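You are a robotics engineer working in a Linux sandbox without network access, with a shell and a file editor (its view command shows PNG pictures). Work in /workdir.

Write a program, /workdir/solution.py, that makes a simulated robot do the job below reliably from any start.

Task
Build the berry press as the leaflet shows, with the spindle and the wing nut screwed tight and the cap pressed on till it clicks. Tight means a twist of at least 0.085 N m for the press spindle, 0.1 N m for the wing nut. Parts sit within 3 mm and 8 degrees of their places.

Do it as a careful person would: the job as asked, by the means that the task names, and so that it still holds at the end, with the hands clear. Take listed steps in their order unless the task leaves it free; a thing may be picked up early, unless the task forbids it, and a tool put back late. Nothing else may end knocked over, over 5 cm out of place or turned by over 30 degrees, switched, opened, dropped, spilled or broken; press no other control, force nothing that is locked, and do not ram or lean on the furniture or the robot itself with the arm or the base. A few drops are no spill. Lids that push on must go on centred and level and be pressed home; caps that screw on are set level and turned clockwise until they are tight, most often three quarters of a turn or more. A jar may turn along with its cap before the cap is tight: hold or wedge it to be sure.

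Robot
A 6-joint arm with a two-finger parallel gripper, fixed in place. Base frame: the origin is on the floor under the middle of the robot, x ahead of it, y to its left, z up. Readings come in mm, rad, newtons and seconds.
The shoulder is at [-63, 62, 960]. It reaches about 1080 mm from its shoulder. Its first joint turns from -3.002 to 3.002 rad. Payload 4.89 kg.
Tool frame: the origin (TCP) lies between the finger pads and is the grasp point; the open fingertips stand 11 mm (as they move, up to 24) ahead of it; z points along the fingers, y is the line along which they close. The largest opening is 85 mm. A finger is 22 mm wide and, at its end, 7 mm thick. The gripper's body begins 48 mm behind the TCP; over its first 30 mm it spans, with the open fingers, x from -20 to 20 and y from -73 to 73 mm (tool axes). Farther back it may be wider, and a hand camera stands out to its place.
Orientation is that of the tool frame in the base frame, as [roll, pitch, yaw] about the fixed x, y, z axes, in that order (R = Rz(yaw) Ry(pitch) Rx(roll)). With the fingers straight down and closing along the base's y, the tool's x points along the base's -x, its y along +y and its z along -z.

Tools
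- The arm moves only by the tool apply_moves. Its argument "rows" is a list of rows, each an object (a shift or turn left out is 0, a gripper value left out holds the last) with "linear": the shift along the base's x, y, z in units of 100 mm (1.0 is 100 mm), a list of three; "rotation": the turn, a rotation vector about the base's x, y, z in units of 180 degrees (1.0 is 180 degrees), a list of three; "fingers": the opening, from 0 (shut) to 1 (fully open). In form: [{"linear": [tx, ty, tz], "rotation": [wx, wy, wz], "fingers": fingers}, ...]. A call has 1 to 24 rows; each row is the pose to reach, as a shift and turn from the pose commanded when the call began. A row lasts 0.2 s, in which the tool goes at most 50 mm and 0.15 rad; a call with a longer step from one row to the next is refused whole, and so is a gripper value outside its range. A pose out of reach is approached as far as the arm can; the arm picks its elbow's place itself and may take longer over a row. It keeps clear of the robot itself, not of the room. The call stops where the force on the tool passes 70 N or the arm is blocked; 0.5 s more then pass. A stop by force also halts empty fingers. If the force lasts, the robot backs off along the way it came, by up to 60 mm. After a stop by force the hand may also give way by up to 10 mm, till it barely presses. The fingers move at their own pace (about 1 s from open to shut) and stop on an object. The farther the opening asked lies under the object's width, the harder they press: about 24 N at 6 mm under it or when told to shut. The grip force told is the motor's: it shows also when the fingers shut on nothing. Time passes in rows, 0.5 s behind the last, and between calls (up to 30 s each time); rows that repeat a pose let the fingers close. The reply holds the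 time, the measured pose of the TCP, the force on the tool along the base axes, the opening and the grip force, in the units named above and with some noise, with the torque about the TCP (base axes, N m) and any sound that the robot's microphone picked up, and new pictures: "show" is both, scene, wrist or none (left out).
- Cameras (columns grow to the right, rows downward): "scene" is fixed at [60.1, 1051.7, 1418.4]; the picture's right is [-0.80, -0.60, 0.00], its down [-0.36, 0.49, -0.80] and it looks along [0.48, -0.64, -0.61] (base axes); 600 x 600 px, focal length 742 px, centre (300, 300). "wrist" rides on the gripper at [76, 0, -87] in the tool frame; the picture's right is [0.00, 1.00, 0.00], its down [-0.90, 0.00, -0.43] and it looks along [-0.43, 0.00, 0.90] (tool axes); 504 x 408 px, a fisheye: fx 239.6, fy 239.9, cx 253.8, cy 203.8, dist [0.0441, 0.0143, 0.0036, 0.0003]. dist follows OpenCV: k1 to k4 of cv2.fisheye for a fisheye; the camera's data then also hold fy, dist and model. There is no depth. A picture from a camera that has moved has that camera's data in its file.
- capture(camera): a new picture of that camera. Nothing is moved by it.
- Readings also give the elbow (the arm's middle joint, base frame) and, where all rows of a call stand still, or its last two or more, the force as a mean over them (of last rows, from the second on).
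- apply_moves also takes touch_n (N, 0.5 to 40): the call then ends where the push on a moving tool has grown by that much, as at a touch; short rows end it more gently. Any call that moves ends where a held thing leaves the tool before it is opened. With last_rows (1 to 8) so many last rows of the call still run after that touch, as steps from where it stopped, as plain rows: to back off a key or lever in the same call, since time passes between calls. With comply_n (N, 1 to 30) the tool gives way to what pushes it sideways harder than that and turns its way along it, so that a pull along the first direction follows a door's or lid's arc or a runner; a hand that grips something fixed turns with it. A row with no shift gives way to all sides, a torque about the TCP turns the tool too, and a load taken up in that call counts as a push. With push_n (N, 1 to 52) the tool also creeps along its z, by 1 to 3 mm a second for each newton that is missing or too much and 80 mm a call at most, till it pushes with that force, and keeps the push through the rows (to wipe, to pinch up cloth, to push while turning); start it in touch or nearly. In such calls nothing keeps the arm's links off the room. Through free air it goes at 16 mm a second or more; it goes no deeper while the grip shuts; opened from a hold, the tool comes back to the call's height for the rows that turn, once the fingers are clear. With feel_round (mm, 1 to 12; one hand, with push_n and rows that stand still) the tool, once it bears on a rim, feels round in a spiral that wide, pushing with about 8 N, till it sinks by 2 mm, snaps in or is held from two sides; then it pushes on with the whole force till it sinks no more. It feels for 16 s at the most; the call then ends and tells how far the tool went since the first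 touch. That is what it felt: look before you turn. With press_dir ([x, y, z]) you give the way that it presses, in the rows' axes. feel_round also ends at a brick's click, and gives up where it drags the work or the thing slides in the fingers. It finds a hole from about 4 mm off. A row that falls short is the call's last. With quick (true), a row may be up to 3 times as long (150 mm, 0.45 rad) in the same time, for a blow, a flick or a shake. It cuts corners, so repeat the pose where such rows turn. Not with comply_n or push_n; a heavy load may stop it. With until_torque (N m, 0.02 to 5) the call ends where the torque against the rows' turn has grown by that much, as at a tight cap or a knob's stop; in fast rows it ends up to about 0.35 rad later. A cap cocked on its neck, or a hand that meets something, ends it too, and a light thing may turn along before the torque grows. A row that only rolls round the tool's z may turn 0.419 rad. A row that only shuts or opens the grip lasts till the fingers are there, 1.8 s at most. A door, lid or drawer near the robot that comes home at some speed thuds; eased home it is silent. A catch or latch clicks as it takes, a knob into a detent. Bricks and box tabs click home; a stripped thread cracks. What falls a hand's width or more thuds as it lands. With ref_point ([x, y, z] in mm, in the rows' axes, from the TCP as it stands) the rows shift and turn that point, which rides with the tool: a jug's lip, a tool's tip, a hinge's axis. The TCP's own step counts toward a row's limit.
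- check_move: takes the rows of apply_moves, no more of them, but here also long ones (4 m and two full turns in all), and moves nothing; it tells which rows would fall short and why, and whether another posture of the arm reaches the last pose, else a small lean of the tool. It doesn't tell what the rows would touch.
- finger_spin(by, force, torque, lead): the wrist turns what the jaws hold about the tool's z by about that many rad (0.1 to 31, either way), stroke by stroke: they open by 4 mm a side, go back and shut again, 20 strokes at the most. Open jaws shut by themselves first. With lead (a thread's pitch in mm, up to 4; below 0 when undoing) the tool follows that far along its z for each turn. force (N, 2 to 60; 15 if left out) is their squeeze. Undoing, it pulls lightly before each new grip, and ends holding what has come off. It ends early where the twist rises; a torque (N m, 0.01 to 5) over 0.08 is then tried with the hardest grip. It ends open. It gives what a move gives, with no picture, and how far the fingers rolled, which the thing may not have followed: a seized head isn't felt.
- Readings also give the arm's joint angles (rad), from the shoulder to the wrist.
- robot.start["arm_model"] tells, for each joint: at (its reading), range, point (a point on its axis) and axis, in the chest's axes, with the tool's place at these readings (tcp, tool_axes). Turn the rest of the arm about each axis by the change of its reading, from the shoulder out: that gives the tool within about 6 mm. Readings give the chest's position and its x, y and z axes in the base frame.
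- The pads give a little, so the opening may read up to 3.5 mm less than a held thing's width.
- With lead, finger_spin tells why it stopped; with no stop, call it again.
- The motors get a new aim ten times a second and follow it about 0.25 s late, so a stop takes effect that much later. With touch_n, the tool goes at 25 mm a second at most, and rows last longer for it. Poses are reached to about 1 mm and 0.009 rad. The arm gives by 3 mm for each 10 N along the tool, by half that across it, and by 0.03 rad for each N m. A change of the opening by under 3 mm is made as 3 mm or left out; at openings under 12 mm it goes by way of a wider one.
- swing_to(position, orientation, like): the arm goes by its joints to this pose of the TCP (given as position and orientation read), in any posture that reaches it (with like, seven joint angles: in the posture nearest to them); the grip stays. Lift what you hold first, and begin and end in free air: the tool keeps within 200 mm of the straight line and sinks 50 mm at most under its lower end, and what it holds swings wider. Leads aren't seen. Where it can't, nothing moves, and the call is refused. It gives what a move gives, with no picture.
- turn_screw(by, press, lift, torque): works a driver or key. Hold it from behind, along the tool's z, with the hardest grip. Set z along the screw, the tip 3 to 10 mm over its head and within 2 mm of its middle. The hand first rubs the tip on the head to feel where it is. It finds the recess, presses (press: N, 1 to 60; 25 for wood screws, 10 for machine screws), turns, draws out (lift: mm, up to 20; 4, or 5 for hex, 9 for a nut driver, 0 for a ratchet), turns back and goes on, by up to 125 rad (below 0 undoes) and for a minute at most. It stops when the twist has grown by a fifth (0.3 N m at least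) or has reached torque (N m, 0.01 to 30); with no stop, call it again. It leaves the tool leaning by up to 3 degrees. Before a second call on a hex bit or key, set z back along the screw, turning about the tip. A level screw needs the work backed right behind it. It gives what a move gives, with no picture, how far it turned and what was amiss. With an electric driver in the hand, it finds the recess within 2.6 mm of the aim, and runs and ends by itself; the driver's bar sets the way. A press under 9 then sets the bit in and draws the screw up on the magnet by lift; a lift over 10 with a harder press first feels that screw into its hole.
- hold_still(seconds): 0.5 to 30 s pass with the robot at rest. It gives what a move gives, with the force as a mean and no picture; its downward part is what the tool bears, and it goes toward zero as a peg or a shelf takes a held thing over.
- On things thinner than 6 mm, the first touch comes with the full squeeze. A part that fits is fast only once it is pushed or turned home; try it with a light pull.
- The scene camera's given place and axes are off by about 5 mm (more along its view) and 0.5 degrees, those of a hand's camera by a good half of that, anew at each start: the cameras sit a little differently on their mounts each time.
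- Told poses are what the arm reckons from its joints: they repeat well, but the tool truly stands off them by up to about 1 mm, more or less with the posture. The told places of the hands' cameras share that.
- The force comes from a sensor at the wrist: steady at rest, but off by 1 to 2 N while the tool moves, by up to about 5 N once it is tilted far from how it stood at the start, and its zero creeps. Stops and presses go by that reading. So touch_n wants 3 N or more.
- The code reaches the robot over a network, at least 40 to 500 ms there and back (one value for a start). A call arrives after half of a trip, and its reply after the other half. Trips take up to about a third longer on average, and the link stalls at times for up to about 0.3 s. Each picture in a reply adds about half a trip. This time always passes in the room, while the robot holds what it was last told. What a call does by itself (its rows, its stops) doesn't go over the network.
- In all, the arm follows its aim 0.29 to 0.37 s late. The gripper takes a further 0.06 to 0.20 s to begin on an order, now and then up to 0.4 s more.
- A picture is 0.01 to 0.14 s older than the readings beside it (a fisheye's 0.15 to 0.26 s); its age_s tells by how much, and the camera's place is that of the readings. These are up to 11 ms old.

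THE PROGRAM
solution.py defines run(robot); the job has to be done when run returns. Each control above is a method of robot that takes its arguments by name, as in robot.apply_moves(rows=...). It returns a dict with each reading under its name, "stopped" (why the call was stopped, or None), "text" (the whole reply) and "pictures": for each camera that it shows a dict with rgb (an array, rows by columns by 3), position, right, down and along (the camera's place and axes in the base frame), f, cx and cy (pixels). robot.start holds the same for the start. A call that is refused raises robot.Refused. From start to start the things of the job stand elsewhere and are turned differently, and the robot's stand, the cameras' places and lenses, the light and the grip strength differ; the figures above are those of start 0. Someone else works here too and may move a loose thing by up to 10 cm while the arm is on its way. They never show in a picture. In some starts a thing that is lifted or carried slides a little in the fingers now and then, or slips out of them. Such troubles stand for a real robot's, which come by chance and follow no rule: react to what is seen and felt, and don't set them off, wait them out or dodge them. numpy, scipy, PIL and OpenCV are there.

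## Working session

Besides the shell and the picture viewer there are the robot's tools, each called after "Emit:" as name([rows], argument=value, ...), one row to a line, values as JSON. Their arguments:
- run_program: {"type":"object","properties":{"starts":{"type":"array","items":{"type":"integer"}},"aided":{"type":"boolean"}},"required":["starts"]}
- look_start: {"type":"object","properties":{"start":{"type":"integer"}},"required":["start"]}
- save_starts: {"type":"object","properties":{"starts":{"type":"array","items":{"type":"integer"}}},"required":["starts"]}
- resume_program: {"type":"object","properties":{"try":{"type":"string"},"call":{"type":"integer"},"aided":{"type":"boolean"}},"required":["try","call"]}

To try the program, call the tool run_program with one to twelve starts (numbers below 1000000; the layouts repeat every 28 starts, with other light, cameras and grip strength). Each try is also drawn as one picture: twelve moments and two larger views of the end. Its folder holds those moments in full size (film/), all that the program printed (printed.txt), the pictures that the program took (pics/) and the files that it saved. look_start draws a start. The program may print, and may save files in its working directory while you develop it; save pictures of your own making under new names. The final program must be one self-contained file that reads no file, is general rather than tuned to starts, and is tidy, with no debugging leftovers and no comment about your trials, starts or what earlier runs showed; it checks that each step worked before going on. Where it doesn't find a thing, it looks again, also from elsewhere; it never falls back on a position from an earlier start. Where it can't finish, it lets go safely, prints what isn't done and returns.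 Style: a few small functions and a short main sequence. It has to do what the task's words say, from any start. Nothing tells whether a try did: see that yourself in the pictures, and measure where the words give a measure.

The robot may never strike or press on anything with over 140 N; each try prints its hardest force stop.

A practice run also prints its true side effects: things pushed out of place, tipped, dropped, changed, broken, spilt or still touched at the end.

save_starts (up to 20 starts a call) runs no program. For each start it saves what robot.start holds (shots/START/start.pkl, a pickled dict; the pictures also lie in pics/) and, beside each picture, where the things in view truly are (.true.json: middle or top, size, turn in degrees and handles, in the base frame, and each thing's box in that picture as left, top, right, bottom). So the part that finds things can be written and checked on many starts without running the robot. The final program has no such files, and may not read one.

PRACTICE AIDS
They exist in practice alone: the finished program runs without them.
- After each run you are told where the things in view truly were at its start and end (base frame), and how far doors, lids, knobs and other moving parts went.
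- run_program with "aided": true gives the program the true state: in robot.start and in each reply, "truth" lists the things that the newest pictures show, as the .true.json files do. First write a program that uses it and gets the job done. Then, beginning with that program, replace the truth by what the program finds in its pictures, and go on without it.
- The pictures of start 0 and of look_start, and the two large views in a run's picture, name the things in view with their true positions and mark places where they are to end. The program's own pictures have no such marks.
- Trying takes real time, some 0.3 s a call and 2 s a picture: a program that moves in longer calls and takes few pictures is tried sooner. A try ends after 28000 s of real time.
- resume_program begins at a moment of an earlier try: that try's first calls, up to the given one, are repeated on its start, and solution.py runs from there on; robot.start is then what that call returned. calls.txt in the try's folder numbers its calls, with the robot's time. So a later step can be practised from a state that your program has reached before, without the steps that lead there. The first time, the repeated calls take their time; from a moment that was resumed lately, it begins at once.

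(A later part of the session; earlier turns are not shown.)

Emit:
run_program(starts=[170,171,172,174,175,177,180,183,184,187,189,190], aided=true)

```text
start 170: the program ran to its end; ended at 775 s after 306 calls; force stops 0; side effects: none; picture: runs/040_start170/film.png
truly, at the start (base frame, mm): iron press pan middle [539.0, 530.0, 769.0], turned -60.0 degrees; oak stave middle [475.0, 850.0, 785.0], turned 0.0 degrees; oak stave middle [475.0, 805.0, 785.0], turned 0.0 degrees; oak stave middle [475.0, 760.0, 785.0], turned 0.0 degrees; oak stave middle [475.0, 715.0, 785.0], turned 0.0 degrees; oak stave middle [475.0, 670.0, 785.0], turned 0.0 degrees; oak stave middle [535.0, 850.0, 785.0], turned 0.0 degrees; oak stave middle [535.0, 805.0, 785.0], turned 0.0 degrees; oak stave middle [535.0, 760.0, 785.0], turned 0.0 degrees; oak stave middle [535.0, 715.0, 785.0], turned 0.0 degrees; oak stave middle [535.0, 670.0, 785.0], turned 0.0 degrees; steel hoop middle [645.0, 760.0, 757.0], turned -90.0 degrees; pressing plate middle [628.0, 125.0, 779.0], turned -80.0 degrees; pressing block middle [550.0, 355.0, 757.0], turned -90.0 degrees; pressing block middle [445.0, 359.0, 757.0], turned -133.0 degrees; thrust washer middle [436.0, 296.0, 754.0], turned 14.0 degrees
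truly, at the end (base frame, mm): iron press pan middle [539.0, 530.0, 769.0], turned -60.0 degrees; oak stave middle [595.0, 545.0, 809.0], turned -78.0 degrees; oak stave middle [552.0, 583.0, 809.0], turned -6.0 degrees; oak stave middle [516.0, 499.0, 809.0], turned -42.0 degrees; oak stave middle [524.0, 577.0, 809.0], turned 30.0 degrees; oak stave middle [573.0, 493.0, 809.0], turned -150.0 degrees; oak stave middle [544.0, 486.0, 809.0], turned 174.0 degrees; oak stave middle [504.0, 554.0, 809.0], turned 66.0 degrees; oak stave middle [593.0, 516.0, 809.0], turned 66.0 degrees; oak stave middle [501.0, 525.0, 809.0], turned 102.0 degrees; steel hoop middle [645.0, 760.0, 757.0], turned -90.0 degrees; pressing plate middle [628.0, 125.0, 779.0], turned -80.0 degrees; pressing block middle [550.0, 355.0, 757.0], turned -90.0 degrees; pressing block middle [445.0, 359.0, 757.0], turned -133.0 degrees; thrust washer middle [436.0, 296.0, 754.0], turned 14.0 degrees; press spindle middle [660.0, 380.0, 821.0], turned -90.0 degrees
Trying again: the stave slipped out of the fingers.
Trying again: the stave slipped out of the fingers.
Stopped: end of test. Not done: hoop, spindle, plate, block, block, washer, wing nut, cap.

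start 171: the program ran to its end; ended at 649 s after 306 calls; force stops 0; side effects: none; picture: runs/040_start171/film.png
truly, at the start (base frame, mm): iron press pan middle [533.0, 615.0, 769.0], turned -90.0 degrees; oak stave middle [375.0, 900.0, 785.0], turned 0.0 degrees; oak stave middle [375.0, 855.0, 785.0], turned 0.0 degrees; oak stave middle [375.0, 810.0, 785.0], turned 0.0 degrees; oak stave middle [375.0, 765.0, 785.0], turned 0.0 degrees; oak stave middle [375.0, 720.0, 785.0], turned 0.0 degrees; oak stave middle [435.0, 900.0, 785.0], turned 0.0 degrees; oak stave middle [435.0, 855.0, 785.0], turned 0.0 degrees; oak stave middle [435.0, 810.0, 785.0], turned 0.0 degrees; oak stave middle [435.0, 765.0, 785.0], turned 0.0 degrees; oak stave middle [435.0, 720.0, 785.0], turned 0.0 degrees; steel hoop middle [545.0, 810.0, 757.0], turned -90.0 degrees; pressing plate middle [555.0, 310.0, 783.0], turned -90.0 degrees; pressing block middle [450.0, 405.0, 757.0], turned -90.0 degrees; pressing block middle [340.0, 422.0, 757.0], turned -24.0 degrees; thrust washer middle [525.0, 192.0, 750.0], turned -121.0 degrees
truly, at the end (base frame, mm): iron press pan middle [533.0, 615.0, 769.0], turned -90.0 degrees; oak stave middle [589.0, 600.0, 809.0], turned -109.0 degrees; oak stave middle [572.0, 654.0, 809.0], turned -36.0 degrees; oak stave middle [496.0, 600.0, 809.0], turned 108.0 degrees; oak stave middle [589.0, 629.0, 809.0], turned -72.0 degrees; oak stave middle [496.0, 630.0, 809.0], turned 72.0 degrees; oak stave middle [543.0, 566.0, 809.0], turned 180.0 degrees; oak stave middle [514.0, 575.0, 809.0], turned -36.0 degrees; oak stave middle [514.0, 654.0, 809.0], turned 36.0 degrees; oak stave middle [571.0, 576.0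, 809.0], turned 36.0 degrees; oak stave middle [543.0, 663.0, 809.0], turned 0.0 degrees; steel hoop middle [545.0, 810.0, 757.0], turned -90.0 degrees; pressing plate middle [555.0, 310.0, 783.0], turned -90.0 degrees; pressing block middle [450.0, 405.0, 757.0], turned -90.0 degrees; pressing block middle [340.0, 422.0, 757.0], turned -24.0 degrees; thrust washer middle [525.0, 192.0, 750.0], turned -120.0 degrees
Trying again: the stave slipped out of the fingers.
Trying again: the fingers missed the stave.
Trying again: the stave slipped out of the fingers.
Stopped: end of test. Not done: hoop, spindle, plate, block, block, washer, wing nut, cap.

start 172: the program ran to its end; ended at 795 s after 344 calls; force stops 0; side effects: none; picture: runs/040_start172/film.png
truly, at the start (base frame, mm): iron press pan middle [644.0, 557.0, 769.0], turned -90.0 degrees; oak stave middle [475.0, 850.0, 785.0], turned 0.0 degrees; oak stave middle [475.0, 805.0, 785.0], turned 0.0 degrees; oak stave middle [475.0, 760.0, 785.0], turned 0.0 degrees; oak stave middle [475.0, 715.0, 785.0], turned 0.0 degrees; oak stave middle [475.0, 670.0, 785.0], turned 0.0 degrees; oak stave middle [535.0, 850.0, 785.0], turned 0.0 degrees; oak stave middle [535.0, 805.0, 785.0], turned 0.0 degrees; oak stave middle [535.0, 760.0, 785.0], turned 0.0 degrees; oak stave middle [535.0, 715.0, 785.0], turned 0.0 degrees; oak stave middle [535.0, 670.0, 785.0], turned 0.0 degrees; steel hoop middle [645.0, 760.0, 757.0], turned -90.0 degrees; pressing plate middle [507.0, 116.0, 778.0], turned 79.0 degrees; pressing block middle [550.0, 355.0, 757.0], turned -90.0 degrees; pressing block middle [443.0, 387.0, 757.0], turned -14.0 degrees; thrust washer middle [617.0, 97.0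, 744.0], turned -49.0 degrees
truly, at the end (base frame, mm): iron press pan middle [644.0, 557.0, 769.0], turned -90.0 degrees; oak stave middle [700.0, 541.0, 809.0], turned -109.0 degrees; oak stave middle [683.0, 596.0, 809.0], turned -36.0 degrees; oak stave middle [608.0, 543.0, 809.0], turned 108.0 degrees; oak stave middle [625.0, 518.0, 809.0], turned -36.0 degrees; oak stave middle [654.0, 605.0, 809.0], turned 0.0 degrees; oak stave middle [654.0, 509.0, 809.0], turned 180.0 degrees; oak stave middle [608.0, 573.0, 809.0], turned 72.0 degrees; oak stave middle [626.0, 596.0, 809.0], turned 36.0 degrees; oak stave middle [682.0, 518.0, 809.0], turned 36.0 degrees; oak stave middle [701.0, 572.0, 809.0], turned 108.0 degrees; steel hoop middle [657.0, 813.0, 757.0], turned -87.0 degrees; pressing plate middle [507.0, 116.0, 778.0], turned 79.0 degrees; pressing block middle [550.0, 355.0, 757.0], turned -90.0 degrees; pressing block middle [443.0, 387.0, 757.0], turned -14.0 degrees; thrust washer middle [617.0, 97.0, 744.0], turned -49.0 degrees
Trying again: the stave slipped out of the fingers.
Trying again: the stave slipped out of the fingers.
Stopped: end of test. Not done: hoop, spindle, plate, block, block, washer, wing nut, cap.

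start 174: the program ran to its end; ended at 1310 s after 631 calls; force stops 0; side effects: none; picture: runs/040_start174/film.png
truly, at the start (base frame, mm): iron press pan middle [529.0, 539.0, 769.0], turned -63.0 degrees; oak stave middle [475.0, 850.0, 785.0], turned 0.0 degrees; oak stave middle [475.0, 805.0, 785.0], turned 0.0 degrees; oak stave middle [475.0, 760.0, 785.0], turned 0.0 degrees; oak stave middle [475.0, 715.0, 785.0], turned 0.0 degrees; oak stave middle [475.0, 670.0, 785.0], turned 0.0 degrees; oak stave middle [535.0, 850.0, 785.0], turned 0.0 degrees; oak stave middle [535.0, 805.0, 785.0], turned 0.0 degrees; oak stave middle [535.0, 760.0, 785.0], turned 0.0 degrees; oak stave middle [535.0, 715.0, 785.0], turned 0.0 degrees; oak stave middle [535.0, 670.0, 785.0], turned 0.0 degrees; steel hoop middle [645.0, 760.0, 757.0], turned -90.0 degrees; pressing plate middle [655.0, 260.0, 783.0], turned -90.0 degrees; pressing block middle [550.0, 355.0, 757.0], turned -90.0 degrees; pressing block middle [447.0, 385.0, 757.0], turned 28.0 degrees; thrust washer middle [575.0, 77.0, 744.0], turned -22.0 degrees
truly, at the end (base frame, mm): iron press pan middle [529.0, 538.0, 769.0], turned -63.0 degrees; oak stave middle [586.0, 550.0, 809.0], turned -81.0 degrees; oak stave middle [546.0, 590.0, 809.0], turned -9.0 degrees; oak stave middle [504.0, 509.0, 809.0], turned -46.0 degrees; oak stave middle [531.0, 495.0, 809.0], turned 170.0 degrees; oak stave middle [516.0, 587.0, 809.0], turned 27.0 degrees; oak stave middle [560.0, 500.0, 809.0], turned 27.0 degrees; oak stave middle [490.0, 536.0, 809.0], turned -81.0 degrees; oak stave middle [495.0, 566.0, 809.0], turned 63.0 degrees; oak stave middle [581.0, 520.0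, 809.0], turned 63.0 degrees; oak stave middle [573.0, 577.0, 809.0], turned -46.0 degrees; steel hoop middle [645.0, 760.0, 757.0], turned -90.0 degrees; pressing plate middle [655.0, 260.0, 783.0], turned -90.0 degrees; pressing block middle [550.0, 355.0, 757.0], turned -90.0 degrees; pressing block middle [447.0, 385.0, 757.0], turned 28.0 degrees; thrust washer middle [575.0, 77.0, 744.0], turned -22.0 degrees
Trying again: the stave slipped out of the fingers.
Trying again: the stave slipped out of the fingers.
Trying again: the fingers missed the stave.
Trying again: the stave was not found.
Trying again: the arm stopped on its way (None).
Trying again: the arm stopped on its way (None).
Stopped: end of test. Not done: hoop, spindle, plate, block, block, washer, wing nut, cap.

start 175: the program ran to its end; ended at 720 s after 343 calls; force stops 0; side effects: none; picture: runs/040_start175/film.png
truly, at the start (base frame, mm): iron press pan middle [533.0, 491.0, 769.0], turned -9.0 degrees; oak stave middle [375.0, 800.0, 785.0], turned 0.0 degrees; oak stave middle [375.0, 755.0, 785.0], turned 0.0 degrees; oak stave middle [375.0, 710.0, 785.0], turned 0.0 degrees; oak stave middle [375.0, 665.0, 785.0], turned 0.0 degrees; oak stave middle [375.0, 620.0, 785.0], turned 0.0 degrees; oak stave middle [435.0, 800.0, 785.0], turned 0.0 degrees; oak stave middle [435.0, 755.0, 785.0], turned 0.0 degrees; oak stave middle [435.0, 710.0, 785.0], turned 0.0 degrees; oak stave middle [435.0, 665.0, 785.0], turned 0.0 degrees; oak stave middle [435.0, 620.0, 785.0], turned 0.0 degrees; steel hoop middle [545.0, 710.0, 757.0], turned -90.0 degrees; pressing plate middle [555.0, 210.0, 783.0], turned -90.0 degrees; pressing block middle [450.0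, 305.0, 757.0], turned -90.0 degrees; pressing block middle [346.0, 362.0, 757.0], turned -151.0 degrees; thrust washer middle [450.0, 215.0, 754.0], turned -90.0 degrees
truly, at the end (base frame, mm): iron press pan middle [534.0, 491.0, 769.0], turned -9.0 degrees; oak stave middle [557.0, 544.0, 809.0], turned -27.0 degrees; oak stave middle [500.0, 535.0, 809.0], turned 45.0 degrees; oak stave middle [542.0, 453.0, 809.0], turned 9.0 degrees; oak stave middle [569.0, 467.0, 809.0], turned -135.0 degrees; oak stave middle [487.0, 509.0, 809.0], turned 81.0 degrees; oak stave middle [583.0, 494.0, 809.0], turned 81.0 degrees; oak stave middle [513.0, 458.0, 809.0], turned -27.0 degrees; oak stave middle [492.0, 479.0, 809.0], turned 117.0 degrees; oak stave middle [578.0, 524.0, 809.0], turned 117.0 degrees; oak stave middle [527.0, 549.0, 809.0], turned -171.0 degrees; steel hoop middle [545.0, 710.0, 757.0], turned -90.0 degrees; pressing plate middle [555.0, 210.0, 783.0], turned -90.0 degrees; pressing block middle [450.0, 305.0, 757.0], turned -90.0 degrees; pressing block middle [346.0, 362.0, 757.0], turned -151.0 degrees; thrust washer middle [450.0, 215.0, 754.0], turned -90.0 degrees
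Trying again: the stave slipped out of the fingers.
Trying again: the stave slipped out of the fingers.
Stopped: end of test. Not done: hoop, spindle, plate, block, block, washer, wing nut, cap.

start 177: the program ran to its end; ended at 983 s after 497 calls; force stops 0; side effects: bp stave3 on the floor; picture: runs/040_start177/film.png
truly, at the start (base frame, mm): iron press pan middle [393.0, 592.0, 769.0], turned 102.0 degrees; oak stave middle [375.0, 900.0, 785.0], turned 0.0 degrees; oak stave middle [375.0, 855.0, 785.0], turned 0.0 degrees; oak stave middle [375.0, 810.0, 785.0], turned 0.0 degrees; oak stave middle [375.0, 765.0, 785.0], turned 0.0 degrees; oak stave middle [375.0, 720.0, 785.0], turned 0.0 degrees; oak stave middle [435.0, 900.0, 785.0], turned 0.0 degrees; oak stave middle [435.0, 855.0, 785.0], turned 0.0 degrees; oak stave middle [435.0, 810.0, 785.0], turned 0.0 degrees; oak stave middle [435.0, 765.0, 785.0], turned 0.0 degrees; oak stave middle [435.0, 720.0, 785.0], turned 0.0 degrees; steel hoop middle [545.0, 810.0, 757.0], turned -90.0 degrees; pressing plate middle [555.0, 310.0, 783.0], turned -90.0 degrees; pressing block middle [450.0, 405.0, 757.0], turned -90.0 degrees; pressing block middle [345.0, 397.0, 757.0], turned 167.0 degrees; thrust washer middle [373.0, 182.0, 744.0], turned -82.0 degrees
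truly, at the end (base frame, mm): iron press pan middle [393.0, 592.0, 769.0], turned 102.0 degrees; oak stave middle [335.0, 595.0, 809.0], turned -97.0 degrees; oak stave middle [363.0, 546.0, 809.0], turned -24.0 degrees; oak stave middle [425.0, 614.0, 809.0], turned 120.0 degrees; oak stave middle [167.0, 532.0, 7.0], turned 135.0 degrees; oak stave middle [393.0, 543.0, 809.0], turned 12.0 degrees; oak stave middle [374.0, 638.0, 809.0], turned 12.0 degrees; oak stave middle [436.0, 845.0, 784.0], turned 0.0 degrees; oak stave middle [418.0, 557.0, 809.0], turned -132.0 degrees; oak stave middle [347.0, 623.0, 809.0], turned 48.0 degrees; oak stave middle [341.0, 566.0, 809.0], turned 118.0 degrees; steel hoop middle [545.0, 810.0, 757.0], turned -90.0 degrees; pressing plate middle [555.0, 310.0, 783.0], turned -90.0 degrees; pressing block middle [450.0, 405.0, 757.0], turned -90.0 degrees; pressing block middle [345.0, 397.0, 757.0], turned 167.0 degrees; thrust washer middle [373.0, 182.0, 744.0], turned -82.0 degrees
Trying again: the stave slipped out of the fingers.
Trying again: the fingers missed the stave.
Trying again: the stave slipped out of the fingers.
Trying again: the fingers missed the stave.
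Trying again: the stave was not found.
Trying again: the stave was not found.
Stopped: test: lost twice. Not done: stave, stave, hoop, spindle, plate, block, block, washer, wing nut, cap.

start 180: the program ran to its end; ended at 884 s after 364 calls; force stops 0; side effects: none; picture: runs/040_start180/film.png
truly, at the start (base frame, mm): iron press pan middle [605.0, 470.0, 769.0], turned -90.0 degrees; oak stave middle [475.0, 800.0, 785.0], turned 0.0 degrees; oak stave middle [475.0, 755.0, 785.0], turned 0.0 degrees; oak stave middle [475.0, 710.0, 785.0], turned 0.0 degrees; oak stave middle [475.0, 665.0, 785.0], turned 0.0 degrees; oak stave middle [475.0, 620.0, 785.0], turned 0.0 degrees; oak stave middle [535.0, 800.0, 785.0], turned 0.0 degrees; oak stave middle [535.0, 755.0, 785.0], turned 0.0 degrees; oak stave middle [535.0, 710.0, 785.0], turned 0.0 degrees; oak stave middle [535.0, 665.0, 785.0], turned 0.0 degrees; oak stave middle [535.0, 620.0, 785.0], turned 0.0 degrees; steel hoop middle [443.0, 482.0, 757.0], turned 86.0 degrees; pressing plate middle [655.0, 210.0, 783.0], turned -90.0 degrees; pressing block middle [550.0, 305.0, 757.0], turned -90.0 degrees; pressing block middle [480.0, 305.0, 757.0], turned -90.0 degrees; thrust washer middle [704.0, 81.0, 744.0], turned -179.0 degrees
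truly, at the end (base frame, mm): iron press pan middle [605.0, 470.0, 769.0], turned -90.0 degrees; oak stave middle [661.0, 454.0, 809.0], turned 72.0 degrees; oak stave middle [643.0, 509.0, 809.0], turned -36.0 degrees; oak stave middle [569.0, 455.0, 809.0], turned 108.0 degrees; oak stave middle [616.0, 518.0, 809.0], turned 180.0 degrees; oak stave middle [569.0, 484.0, 809.0], turned 72.0 degrees; oak stave middle [615.0, 422.0, 809.0], turned 0.0 degrees; oak stave middle [587.0, 431.0, 809.0], turned -36.0 degrees; oak stave middle [587.0, 509.0, 809.0], turned 36.0 degrees; oak stave middle [644.0, 430.0, 809.0], turned 36.0 degrees; oak stave middle [662.0, 485.0, 809.0], turned 108.0 degrees; steel hoop middle [443.0, 482.0, 757.0], turned 86.0 degrees; pressing plate middle [655.0, 210.0, 783.0], turned -90.0 degrees; pressing block middle [550.0, 305.0, 757.0], turned -90.0 degrees; pressing block middle [480.0, 305.0, 757.0], turned -90.0 degrees; thrust washer middle [704.0, 81.0, 744.0], turned -179.0 degrees
Trying again: the stave slipped out of the fingers.
Trying again: the stave slipped out of the fingers.
Stopped: end of test. Not done: hoop, spindle, plate, block, block, washer, wing nut, cap.

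start 183: the program ran to its end; ended at 833 s after 373 calls; force stops 0; side effects: none; picture: runs/040_start183/film.png
truly, at the start (base frame, mm): iron press pan middle [541.0, 476.0, 769.0], turned 0.0 degrees; oak stave middle [425.0, 800.0, 785.0], turned 0.0 degrees; oak stave middle [425.0, 755.0, 785.0], turned 0.0 degrees; oak stave middle [425.0, 710.0, 785.0], turned 0.0 degrees; oak stave middle [425.0, 665.0, 785.0], turned 0.0 degrees; oak stave middle [425.0, 620.0, 785.0], turned 0.0 degrees; oak stave middle [485.0, 800.0, 785.0], turned 0.0 degrees; oak stave middle [485.0, 755.0, 785.0], turned 0.0 degrees; oak stave middle [485.0, 710.0, 785.0], turned 0.0 degrees; oak stave middle [485.0, 665.0, 785.0], turned 0.0 degrees; oak stave middle [485.0, 620.0, 785.0], turned 0.0 degrees; steel hoop middle [595.0, 710.0, 757.0], turned -90.0 degrees; pressing plate middle [530.0, 54.0, 773.0], turned 50.0 degrees; pressing block middle [500.0, 305.0, 757.0], turned -90.0 degrees; pressing block middle [399.0, 384.0, 757.0], turned 51.0 degrees; thrust washer middle [377.0, 244.0, 753.0], turned 135.0 degrees
truly, at the end (base frame, mm): iron press pan middle [541.0, 476.0, 769.0], turned 0.0 degrees; oak stave middle [556.0, 532.0, 809.0], turned -18.0 degrees; oak stave middle [502.0, 514.0, 809.0], turned 54.0 degrees; oak stave middle [556.0, 440.0, 809.0], turned 18.0 degrees; oak stave middle [526.0, 440.0, 809.0], turned -19.0 degrees; oak stave middle [493.0, 486.0, 809.0], turned 90.0 degrees; oak stave middle [590.0, 486.0, 809.0], turned -90.0 degrees; oak stave middle [581.0, 457.0, 809.0], turned -126.0 degrees; oak stave middle [502.0, 458.0, 809.0], turned -54.0 degrees; oak stave middle [581.0, 514.0, 809.0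], turned 126.0 degrees; oak stave middle [526.0, 532.0, 809.0], turned 17.0 degrees; steel hoop middle [595.0, 710.0, 757.0], turned -90.0 degrees; pressing plate middle [530.0, 54.0, 773.0], turned 50.0 degrees; pressing block middle [500.0, 305.0, 757.0], turned -90.0 degrees; pressing block middle [399.0, 384.0, 757.0], turned 51.0 degrees; thrust washer middle [377.0, 244.0, 752.0], turned 136.0 degrees
Trying again: the stave slipped out of the fingers.
Trying again: the stave slipped out of the fingers.
Trying again: the stave slipped out of the fingers.
Stopped: end of test. Not done: hoop, spindle, plate, block, block, washer, wing nut, cap.

start 184: the program ran to its end; ended at 1298 s after 603 calls; force stops 0; side effects: none; picture: runs/040_start184/film.png
truly, at the start (base frame, mm): iron press pan middle [485.0, 465.0, 769.0], turned -89.0 degrees; oak stave middle [459.0, 754.0, 785.0], turned 0.0 degrees; oak stave middle [459.0, 709.0, 785.0], turned 0.0 degrees; oak stave middle [459.0, 664.0, 785.0], turned 0.0 degrees; oak stave middle [459.0, 619.0, 785.0], turned 0.0 degrees; oak stave middle [459.0, 574.0, 785.0], turned 0.0 degrees; oak stave middle [519.0, 754.0, 785.0], turned 0.0 degrees; oak stave middle [519.0, 709.0, 785.0], turned 0.0 degrees; oak stave middle [519.0, 664.0, 785.0], turned 0.0 degrees; oak stave middle [519.0, 619.0, 785.0], turned 0.0 degrees; oak stave middle [519.0, 574.0, 785.0], turned 0.0 degrees; steel hoop middle [629.0, 664.0, 757.0], turned -90.0 degrees; pressing plate middle [639.0, 164.0, 783.0], turned -90.0 degrees; pressing block middle [534.0, 259.0, 757.0], turned -90.0 degrees; pressing block middle [464.0, 259.0, 757.0], turned -90.0 degrees; thrust washer middle [637.0,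 56.0, 754.0], turned -171.0 degrees
truly, at the end (base frame, mm): iron press pan middle [485.0, 465.0, 769.0], turned -89.0 degrees; oak stave middle [542.0, 451.0, 809.0], turned 72.0 degrees; oak stave middle [523.0, 505.0, 809.0], turned -35.0 degrees; oak stave middle [449.0, 450.0, 809.0], turned 108.0 degrees; oak stave middle [449.0, 480.0, 809.0], turned 73.0 degrees; oak stave middle [495.0, 514.0, 809.0], turned 1.0 degrees; oak stave middle [496.0, 417.0, 809.0], turned 1.0 degrees; oak stave middle [551.0, 578.0, 757.0], turned -14.0 degrees; oak stave middle [466.0, 504.0, 809.0], turned 37.0 degrees; oak stave middle [525.0, 426.0, 809.0], turned 37.0 degrees; oak stave middle [542.0, 481.0, 809.0], turned 109.0 degrees; steel hoop middle [629.0, 664.0, 757.0], turned -90.0 degrees; pressing plate middle [639.0, 164.0, 783.0], turned -90.0 degrees; pressing block middle [534.0, 259.0, 757.0], turned -90.0 degrees; pressing block middle [464.0, 259.0, 757.0], turned -90.0 degrees; thrust washer middle [637.0, 56.0, 754.0], turned -171.0 degrees
Trying again: the stave slipped out of the fingers.
Trying again: the stave slipped out of the fingers.
Trying again: the fingers missed the stave.
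Trying again: the fingers missed the stave.
Trying again: the fingers missed the stave.
Trying again: the fingers missed the stave.
Trying again: the fingers missed the stave.
Trying again: the fingers missed the stave.
Trying again: the fingers missed the stave.
Trying again: the fingers missed the stave.
Trying again: the fingers missed the stave.
Stopped: the stave could not be fitted. Not done: stave, hoop, spindle, plate, block, block, washer, wing nut, cap.

start 187: the program ran to its end; ended at 1712 s after 795 calls; force stops 0; side effects: none; picture: runs/040_start187/film.png
truly, at the start (base frame, mm): iron press pan middle [489.0, 573.0, 769.0], turned 137.0 degrees; oak stave middle [399.0, 902.0, 785.0], turned 2.0 degrees; oak stave middle [400.0, 857.0, 785.0], turned 2.0 degrees; oak stave middle [402.0, 812.0, 785.0], turned 2.0 degrees; oak stave middle [403.0, 767.0, 785.0], turned 2.0 degrees; oak stave middle [405.0, 722.0, 785.0], turned 2.0 degrees; oak stave middle [459.0, 904.0, 785.0], turned 2.0 degrees; oak stave middle [460.0, 859.0, 785.0], turned 2.0 degrees; oak stave middle [462.0, 814.0, 785.0], turned 2.0 degrees; oak stave middle [463.0, 769.0, 785.0], turned 2.0 degrees; oak stave middle [465.0, 724.0, 785.0], turned 2.0 degrees; steel hoop middle [572.0, 818.0, 757.0], turned -88.0 degrees; pressing plate middle [598.0, 318.0, 783.0], turned -88.0 degrees; pressing block middle [490.0, 410.0, 757.0], turned -88.0 degrees; pressing block middle [395.0, 378.0, 757.0], turned 56.0 degrees; thrust washer middle [467.0, 200.0, 752.0], turned -6.0 degrees
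truly, at the end (base frame, mm): iron press pan middle [489.0, 573.0, 769.0], turned 137.0 degrees; oak stave middle [441.0, 542.0, 809.0], turned -61.0 degrees; oak stave middle [492.0, 519.0, 809.0], turned 11.0 degrees; oak stave middle [473.0, 613.0, 809.0], turned 11.0 degrees; oak stave middle [503.0, 610.0, 809.0], turned -25.0 degrees; oak stave middle [463.0, 522.0, 809.0], turned -25.0 degrees; oak stave middle [447.0, 599.0, 809.0], turned -133.0 degrees; oak stave middle [525.0, 589.0, 809.0], turned -61.0 degrees; oak stave middle [531.0, 560.0, 809.0], turned -96.0 degrees; oak stave middle [518.0, 532.0, 809.0], turned 47.0 degrees; oak stave middle [435.0, 571.0, 809.0], turned 83.0 degrees; steel hoop middle [572.0, 818.0, 757.0], turned -88.0 degrees; pressing plate middle [598.0, 318.0, 783.0], turned -88.0 degrees; pressing block middle [490.0, 410.0, 757.0], turned -88.0 degrees; pressing block middle [395.0, 378.0, 757.0], turned 56.0 degrees; thrust washer middle [467.0, 199.0, 751.0], turned -6.0 degrees
Trying again: the stave slipped out of the fingers.
Trying again: the stave did not go in.
Trying again: the stave did not go in.
Trying again: the stave slipped out of the fingers.
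Trying again: the stave was not found.
Trying again: the fingers missed the stave.
Trying again: the fingers missed the stave.
Trying again: the fingers missed the stave.
Trying again: the fingers missed the stave.
Trying again: the fingers missed the stave.
Stopped: end of test. Not done: hoop, spindle, plate, block, block, washer, wing nut, cap.

start 189: the program ran to its end; ended at 732 s after 304 calls; force stops 0; side effects: none; picture: runs/040_start189/film.png
truly, at the start (base frame, mm): iron press pan middle [519.0, 565.0, 769.0], turned -84.0 degrees; oak stave middle [375.0, 850.0, 785.0], turned 0.0 degrees; oak stave middle [375.0, 805.0, 785.0], turned 0.0 degrees; oak stave middle [375.0, 760.0, 785.0], turned 0.0 degrees; oak stave middle [375.0, 715.0, 785.0], turned 0.0 degrees; oak stave middle [375.0, 670.0, 785.0], turned 0.0 degrees; oak stave middle [435.0, 850.0, 785.0], turned 0.0 degrees; oak stave middle [435.0, 805.0, 785.0], turned 0.0 degrees; oak stave middle [435.0, 760.0, 785.0], turned 0.0 degrees; oak stave middle [435.0, 715.0, 785.0], turned 0.0 degrees; oak stave middle [435.0, 670.0, 785.0], turned 0.0 degrees; steel hoop middle [545.0, 760.0, 757.0], turned -90.0 degrees; pressing plate middle [555.0, 260.0, 783.0], turned -90.0 degrees; pressing block middle [450.0, 355.0, 757.0], turned -90.0 degrees; pressing block middle [351.0, 338.0, 757.0], turned -155.0 degrees; thrust washer middle [558.0, 143.0, 750.0], turned -48.0 degrees
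truly, at the end (base frame, mm): iron press pan middle [519.0, 565.0, 769.0], turned -84.0 degrees; oak stave middle [577.0, 557.0, 809.0], turned -102.0 degrees; oak stave middle [553.0, 608.0, 809.0], turned -29.0 degrees; oak stave middle [485.0, 546.0, 809.0], turned 114.0 degrees; oak stave middle [573.0, 587.0, 809.0], turned -66.0 degrees; oak stave middle [482.0, 575.0, 809.0], turned 79.0 degrees; oak stave middle [534.0, 518.0, 809.0], turned 6.0 degrees; oak stave middle [505.0, 523.0, 809.0], turned 150.0 degrees; oak stave middle [496.0, 601.0, 809.0], turned 42.0 degrees; oak stave middle [562.0, 530.0, 809.0], turned 42.0 degrees; oak stave middle [523.0, 614.0, 809.0], turned 6.0 degrees; steel hoop middle [545.0, 760.0, 757.0], turned -90.0 degrees; pressing plate middle [555.0, 260.0, 783.0], turned -90.0 degrees; pressing block middle [450.0, 355.0, 757.0], turned -90.0 degrees; pressing block middle [351.0, 338.0, 757.0], turned -155.0 degrees; thrust washer middle [558.0, 142.0, 750.0], turned -47.0 degrees
Trying again: the stave slipped out of the fingers.
Trying again: the stave slipped out of the fingers.
Stopped: end of test. Not done: hoop, spindle, plate, block, block, washer, wing nut, cap.

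start 190: the program ran to its end; ended at 664 s after 292 calls; force stops 0; side effects: none; picture: runs/040_start190/film.png
truly, at the start (base frame, mm): iron press pan middle [362.0, 542.0, 769.0], turned 13.0 degrees; oak stave middle [325.0, 850.0, 785.0], turned 0.0 degrees; oak stave middle [325.0, 805.0, 785.0], turned 0.0 degrees; oak stave middle [325.0, 760.0, 785.0], turned 0.0 degrees; oak stave middle [325.0, 715.0, 785.0], turned 0.0 degrees; oak stave middle [325.0, 670.0, 785.0], turned 0.0 degrees; oak stave middle [385.0, 850.0, 785.0], turned 0.0 degrees; oak stave middle [385.0, 805.0, 785.0], turned 0.0 degrees; oak stave middle [385.0, 760.0, 785.0], turned 0.0 degrees; oak stave middle [385.0, 715.0, 785.0], turned 0.0 degrees; oak stave middle [385.0, 670.0, 785.0], turned 0.0 degrees; steel hoop middle [495.0, 760.0, 757.0], turned -90.0 degrees; pressing plate middle [505.0, 260.0, 783.0], turned -90.0 degrees; pressing block middle [400.0, 355.0, 757.0], turned -90.0 degrees; pressing block middle [300.0, 369.0, 757.0], turned 1.0 degrees; thrust washer middle [425.0, 95.0, 744.0], turned -87.0 degrees
truly, at the end (base frame, mm): iron press pan middle [362.0, 542.0, 769.0], turned 13.0 degrees; oak stave middle [365.0, 600.0, 809.0], turned -5.0 degrees; oak stave middle [315.0, 571.0, 809.0], turned 67.0 degrees; oak stave middle [392.0, 588.0, 809.0], turned 139.0 degrees; oak stave middle [335.0, 593.0, 809.0], turned 31.0 degrees; oak stave middle [356.0, 504.0, 809.0], turned -5.0 degrees; oak stave middle [407.0, 563.0, 809.0], turned -77.0 degrees; oak stave middle [385.0, 510.0, 809.0], turned -149.0 degrees; oak stave middle [328.0, 516.0, 809.0], turned 139.0 degrees; oak stave middle [404.0, 533.0, 809.0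], turned 67.0 degrees; oak stave middle [313.0, 541.0, 809.0], turned 103.0 degrees; steel hoop middle [495.0, 760.0, 757.0], turned -90.0 degrees; pressing plate middle [505.0, 260.0, 783.0], turned -90.0 degrees; pressing block middle [400.0, 355.0, 757.0], turned -90.0 degrees; pressing block middle [300.0, 369.0, 757.0], turned 1.0 degrees; thrust washer middle [425.0, 95.0, 744.0], turned -87.0 degrees
Trying again: the stave slipped out of the fingers.
Trying again: the stave slipped out of the fingers.
Stopped: end of test. Not done: hoop, spindle, plate, block, block, washer, wing nut, cap.
```

```bash
cd /workdir; for s in 184 187 174 177 171; do echo "== $s"; grep -B7 "fingers missed\|arm stopped\|did not go" runs/040_start$s/trace.txt | grep -v "mark False\|^--\|measure True pan\|measure True hoop\|SITS\|stayed pan\| load " | sed 's/F \[.*\] o/o/; s/ d\[.*r\[[^]]*\]//; s/  */ /g' | cut -c1-120 | grep -v "^Trying" | head -34; done
```

```text
== 184
[ 484.2 c240] measure False stave [519.5 512.4 751.3] yaw 56.5 tilt 5.7 s 0.14 [0.19, 0.1]
[ 515.4 c252] measure True stave [543.4 545.4 754.4] yaw 76.3 tilt 85.4 s 0.41 [0.43, 0.36]
[ 515.4 c252] grip w 22 yaw 76 lean 40 gap -1.5 | yaw -91 lean 45 gap 10.0 | cost 23 3414 1262
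[ 515.4 c252] grip w 22 yaw -104 lean 0 gap -2.8 | yaw 30 lean 0 gap 3.0 | cost 8 2 1921
[ 524.9 c255] stayed stave True s 0.53
[ 527.4 c256] feel 5.5 touch [ 0.4 -0.1] o 35.7
[ 688.3 c330] measure True stave [543.4 545.6 754.4] yaw 74.1 tilt 86.3 s 0.48 [0.46, 0.48]
[ 688.3 c330] grip w 22 yaw 76 lean 40 gap -1.5 | yaw -91 lean 46 gap 10.0 | cost 23 3481 1256
[ 688.3 c330] grip w 22 yaw -104 lean 0 gap -2.9 | yaw 30 lean 0 gap 3.4 | cost 8 2 1984
[ 698.2 c333] stayed stave True s 0.42
[ 700.7 c334] feel 5.7 touch [-0.5 -0. ] o 36.7
[ 754.4 c358] measure True stave [560.1 612.1 758.8] yaw -101.8 tilt 93.9 s 0.48 [0.44, 0.5]
[ 754.4 c358] grip w 22 yaw 76 lean 40 gap -1.6 | yaw -91 lean 46 gap 10.0 | cost 23 3336 1317
[ 754.4 c358] grip w 22 yaw -104 lean 0 gap -2.6 | yaw 30 lean 0 gap 3.3 | cost 8 2 1802
[ 764.0 c361] stayed stave True s 0.47
[ 766.5 c362] feel 6.2 touch [ 0. -0.3] o 35.7
[ 819.6 c386] measure True stave [560.1 612.2 758.3] yaw -101.8 tilt 93.8 s 0.49 [0.45, 0.51]
[ 819.6 c386] grip w 22 yaw 76 lean 40 gap -1.7 | yaw -91 lean 46 gap 10.0 | cost 23 3342 1385
[ 819.6 c386] grip w 22 yaw -104 lean 0 gap -2.7 | yaw 30 lean 0 gap 3.4 | cost 8 2 1840
[ 829.5 c389] stayed stave True s 0.48
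[ 832.0 c390] feel 6.7 touch [ 0.4 -0.1] o 35.7
[ 899.6 c422] measure False stave [410. 543.5 760.6] yaw 177.0 tilt 89.9 s 0.23 [0.23, 0.23]
[ 950.6 c448] measure True stave [560.2 612.1 758.1] yaw -101.6 tilt 93.8 s 0.50 [0.45, 0.52]
[ 950.6 c448] grip w 22 yaw 76 lean 40 gap -1.6 | yaw -91 lean 46 gap 10.0 | cost 23 3335 1351
[ 950.6 c448] grip w 22 yaw -104 lean 0 gap -2.6 | yaw 30 lean 0 gap 3.4 | cost 8 2 1797
[ 960.5 c451] stayed stave True s 0.46
[ 962.9 c452] feel 7.0 touch [-0.1 0.7] o 35.7
[1026.4 c484] measure False stave [410.3 544.7 759.9] yaw 177.4 tilt 89.2 s 0.24 [0.22, 0.24]
[1079.8 c510] measure True stave [559.9 612.1 758.8] yaw -101.9 tilt 93.8 s 0.48 [0.46, 0.49]
[1079.8 c510] grip w 22 yaw 76 lean 40 gap -1.8 | yaw -91 lean 46 gap 10.0 | cost 23 3331 1435
[1079.8 c510] grip w 22 yaw -104 lean 0 gap -2.6 | yaw 30 lean 0 gap 3.4 | cost 8 2 1795
[1089.8 c513] stayed stave True s 0.47
[1092.3 c514] feel 6.1 touch [ 0.2 -0.1] o 36.0
[1145.4 c538] measure True stave [560.2 612.1 758.1] yaw -101.5 tilt 94.1 s 0.54 [0.5, 0.55]
== 187
[ 296.3 c140] call apply_moves {'push_n': 10, 'press_dir': [0, 0, -1]} stopped: None heard: None [498.2, 610.9, 878.9] o
[ 297.3 c141] feel 27.3 touch [0.2 0.5] o 8.7
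[ 314.6 c142] call apply_moves {'push_n': 10, 'press_dir': [0, 0, -1], 'feel_round': 4} stopped: None heard: None [498.3
[ 315.8 c143] feel 25.7 touch [0.2 0.3] o 8.7
[ 318.1 c144] call apply_moves {'push_n': 10, 'press_dir': [0, 0, -1]} stopped: None heard: None [498.5, 611.1, 877.2] o
[ 319.2 c145] feel 25.6 touch [0.3 0.2] o 8.7
[ 336.5 c146] call apply_moves {'push_n': 10, 'press_dir': [0, 0, -1], 'feel_round': 6} stopped: None heard: None [499.6
[ 417.4 c186] call apply_moves {'push_n': 10, 'press_dir': [0, 0, -1]} stopped: None heard: None [502.9, 609.4, 877.3] o
[ 418.6 c187] feel 27.2 touch [-0.1 0. ] o 9.1
[ 435.8 c188] call apply_moves {'push_n': 10, 'press_dir': [0, 0, -1], 'feel_round': 4} stopped: None heard: None [502.5
[ 437.0 c189] feel 25.3 touch [-0.5 0.1] o 9.1
[ 439.3 c190] call apply_moves {'push_n': 10, 'press_dir': [0, 0, -1]} stopped: None heard: None [502.3, 610.1, 875.2] o
[ 440.4 c191] feel 25.3 touch [ 0. -0.3] o 9.1
[ 449.7 c192] call apply_moves {'push_n': 10, 'press_dir': [0, 0, -1], 'feel_round': 6} stopped: stopped in row 8: it sa
[ 965.8 c442] measure False stave [338.3 648.1 728.4] yaw 164.1 tilt 88.9 s 0.18 [0.08, 0.28]
[ 973.6 c448] measure True stave [566.1 701.1 754.3] yaw 177.2 tilt 85.4 s 0.48 [0.51, 0.43]
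[ 973.6 c448] grip w 22 yaw -3 lean 40 gap 3.0 | yaw -89 lean 45 gap 10.0 | cost 1 1 28
[ 979.4 c450] stayed stave True s 0.29
[ 981.1 c451] feel 9.5 touch [-7.1 0.7] o 36.1
[1192.1 c557] measure False stave [384.7 292.9 744.5] yaw 93.3 tilt 85.4 s 0.21 [0.3, 0.12]
[1197.5 c561] measure False stave [365.2 381.4 743.9] yaw 165.0 tilt 93.3 s 0.23 [0.21, 0.23]
[1258.5 c589] measure True stave [566.2 699. 754.3] yaw 167.3 tilt 85.4 s 0.49 [0.48, 0.47]
[1258.5 c589] grip w 22 yaw -13 lean 40 gap -2.4 | yaw -89 lean 45 gap 10.0 | cost 1 1 1678
[1264.7 c591] stayed stave True s 0.30
[1266.4 c592] feel 9.1 touch [-7.1 1.5] o 36.1
[1316.6 c615] measure True stave [566.5 699.1 754.3] yaw 167.1 tilt 85.4 s 0.56 [0.56, 0.53]
[1316.6 c615] grip w 22 yaw 167 lean 40 gap 3.0 | yaw 91 lean 45 gap 10.0 | cost 21 2 31
[1323.9 c617] stayed stave True s 0.47
[1325.7 c618] feel 8.5 touch [-7.1 1.6] o 36.5
[1375.7 c641] measure True stave [566.5 699. 754.3] yaw 166.4 tilt 85.4 s 0.54 [0.54, 0.51]
[1375.7 c641] grip w 22 yaw -14 lean 40 gap 3.0 | yaw -89 lean 45 gap 10.0 | cost 1 1 34
[1381.8 c643] stayed stave True s 0.29
[1383.7 c644] feel 8.2 touch [-6.3 1.7] o 36.9
[1432.9 c667] measure True stave [566.5 699. 754.4] yaw 166.1 tilt 85.4 s 0.54 [0.55, 0.49]
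== 174
[ 612.7 c302] measure False stave [534.8 669.6 750. ] yaw 89.7 tilt 0.0 s 0.20 [0.03, 0.17]
[ 665.5 c330] measure True stave [594.6 602.2 754.6] yaw 119.9 tilt 85.4 s 0.47 [0.5, 0.41]
[ 665.5 c330] grip w 22 yaw -60 lean 40 gap -3.9 | yaw -89 lean 45 gap 4.0 | cost 1 86 2516
[ 665.5 c330] grip w 22 yaw -60 lean 34 gap -1.7 | yaw 30 lean 34 gap 2.1 | cost 44 2 1342
[ 673.2 c332] stayed stave True s 0.44
[ 675.9 c333] feel 12.6 touch [-4.2 8.1] o 36.5
[1094.6 c527] measure False stave [389.5 285.9 726.1] yaw -164.9 tilt 78.2 s 0.18 [0.25, 0.1]
[1101.5 c531] measure False stave [474.6 669.3 755. ] yaw 90.4 tilt 7.2 s 0.14 [0.2, 0.08]
[1155.0 c559] measure True stave [594.5 602.2 754.5] yaw 119.9 tilt 85.4 s 0.40 [0.4, 0.37]
[1155.0 c559] grip w 22 yaw -60 lean 40 gap 3.2 | yaw -89 lean 45 gap 4.0 | cost 1 85 45
[1162.3 c561] stayed stave True s 0.29
[1164.6 c562] feel 0.3 [-0.4 0.2] o 36.5
[1179.7 c569] call apply_moves {'push_n': 10, 'press_dir': [0, 0, -1]} stopped: None heard: None [557.2, 667.7, 777.4] o
[1197.0 c579] measure True stave [594.5 602.4 754.5] yaw 120.2 tilt 85.4 s 0.40 [0.34, 0.43]
[1197.0 c579] grip w 22 yaw 120 lean 40 gap 3.2 | yaw 89 lean 45 gap 1.6 | cost 21 66 44
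[1203.1 c581] stayed stave True s 0.52
[1205.4 c582] feel 0.6 [-0. 0.2] o 36.5
== 177
[ 213.9 c100] feel 3.0 touch [0.5 0.3] o 22.1
[ 227.6 c110] measure True stave [434.9 810.2 749.9] yaw 89.3 tilt 0.0 s 0.35 [0.31, 0.4]
[ 227.6 c110] grip w 9 yaw -1 lean 11 gap 0.3 | yaw 48 lean 11 gap 10.0 | cost 12 1 309
[ 227.6 c110] grip w 9 yaw -1 lean 26 gap 0.3 | yaw -1 lean 26 gap 10.0 | cost 27 1 300
[ 233.0 c112] stayed stave True s 0.39
[ 235.6 c113] feel 3.3 touch [-0.5 0.6] o 22.4
[ 453.6 c223] feel 2.8 touch [-0.1 0.1] o 8.8
[ 466.9 c233] measure True stave [341.7 566.9 759.5] yaw -154.9 tilt 0.3 s 0.43 [0.37, 0.42]
[ 466.9 c233] grip w 9 yaw 115 lean 0 gap 2.0 | yaw 84 lean 0 gap 5.9 | cost 1 1 32
[ 472.1 c235] stayed stave True s 0.19
[ 474.8 c236] feel -0.0 [0. 0.2] o 23.1
== 171
[ 230.7 c101] feel 3.3 touch [0.5 0.3] o 22.0
[ 244.5 c111] measure True stave [434. 809.8 750. ] yaw 89.7 tilt 0.0 s 0.36 [0.33, 0.34]
[ 244.5 c111] grip w 9 yaw -0 lean 11 gap 10.0 | yaw 36 lean 11 gap 10.0 | cost 12 1 0
[ 249.1 c113] stayed stave True s 0.39
[ 251.6 c114] feel 8.1 touch [-0.5 0.5] o 23.7
```

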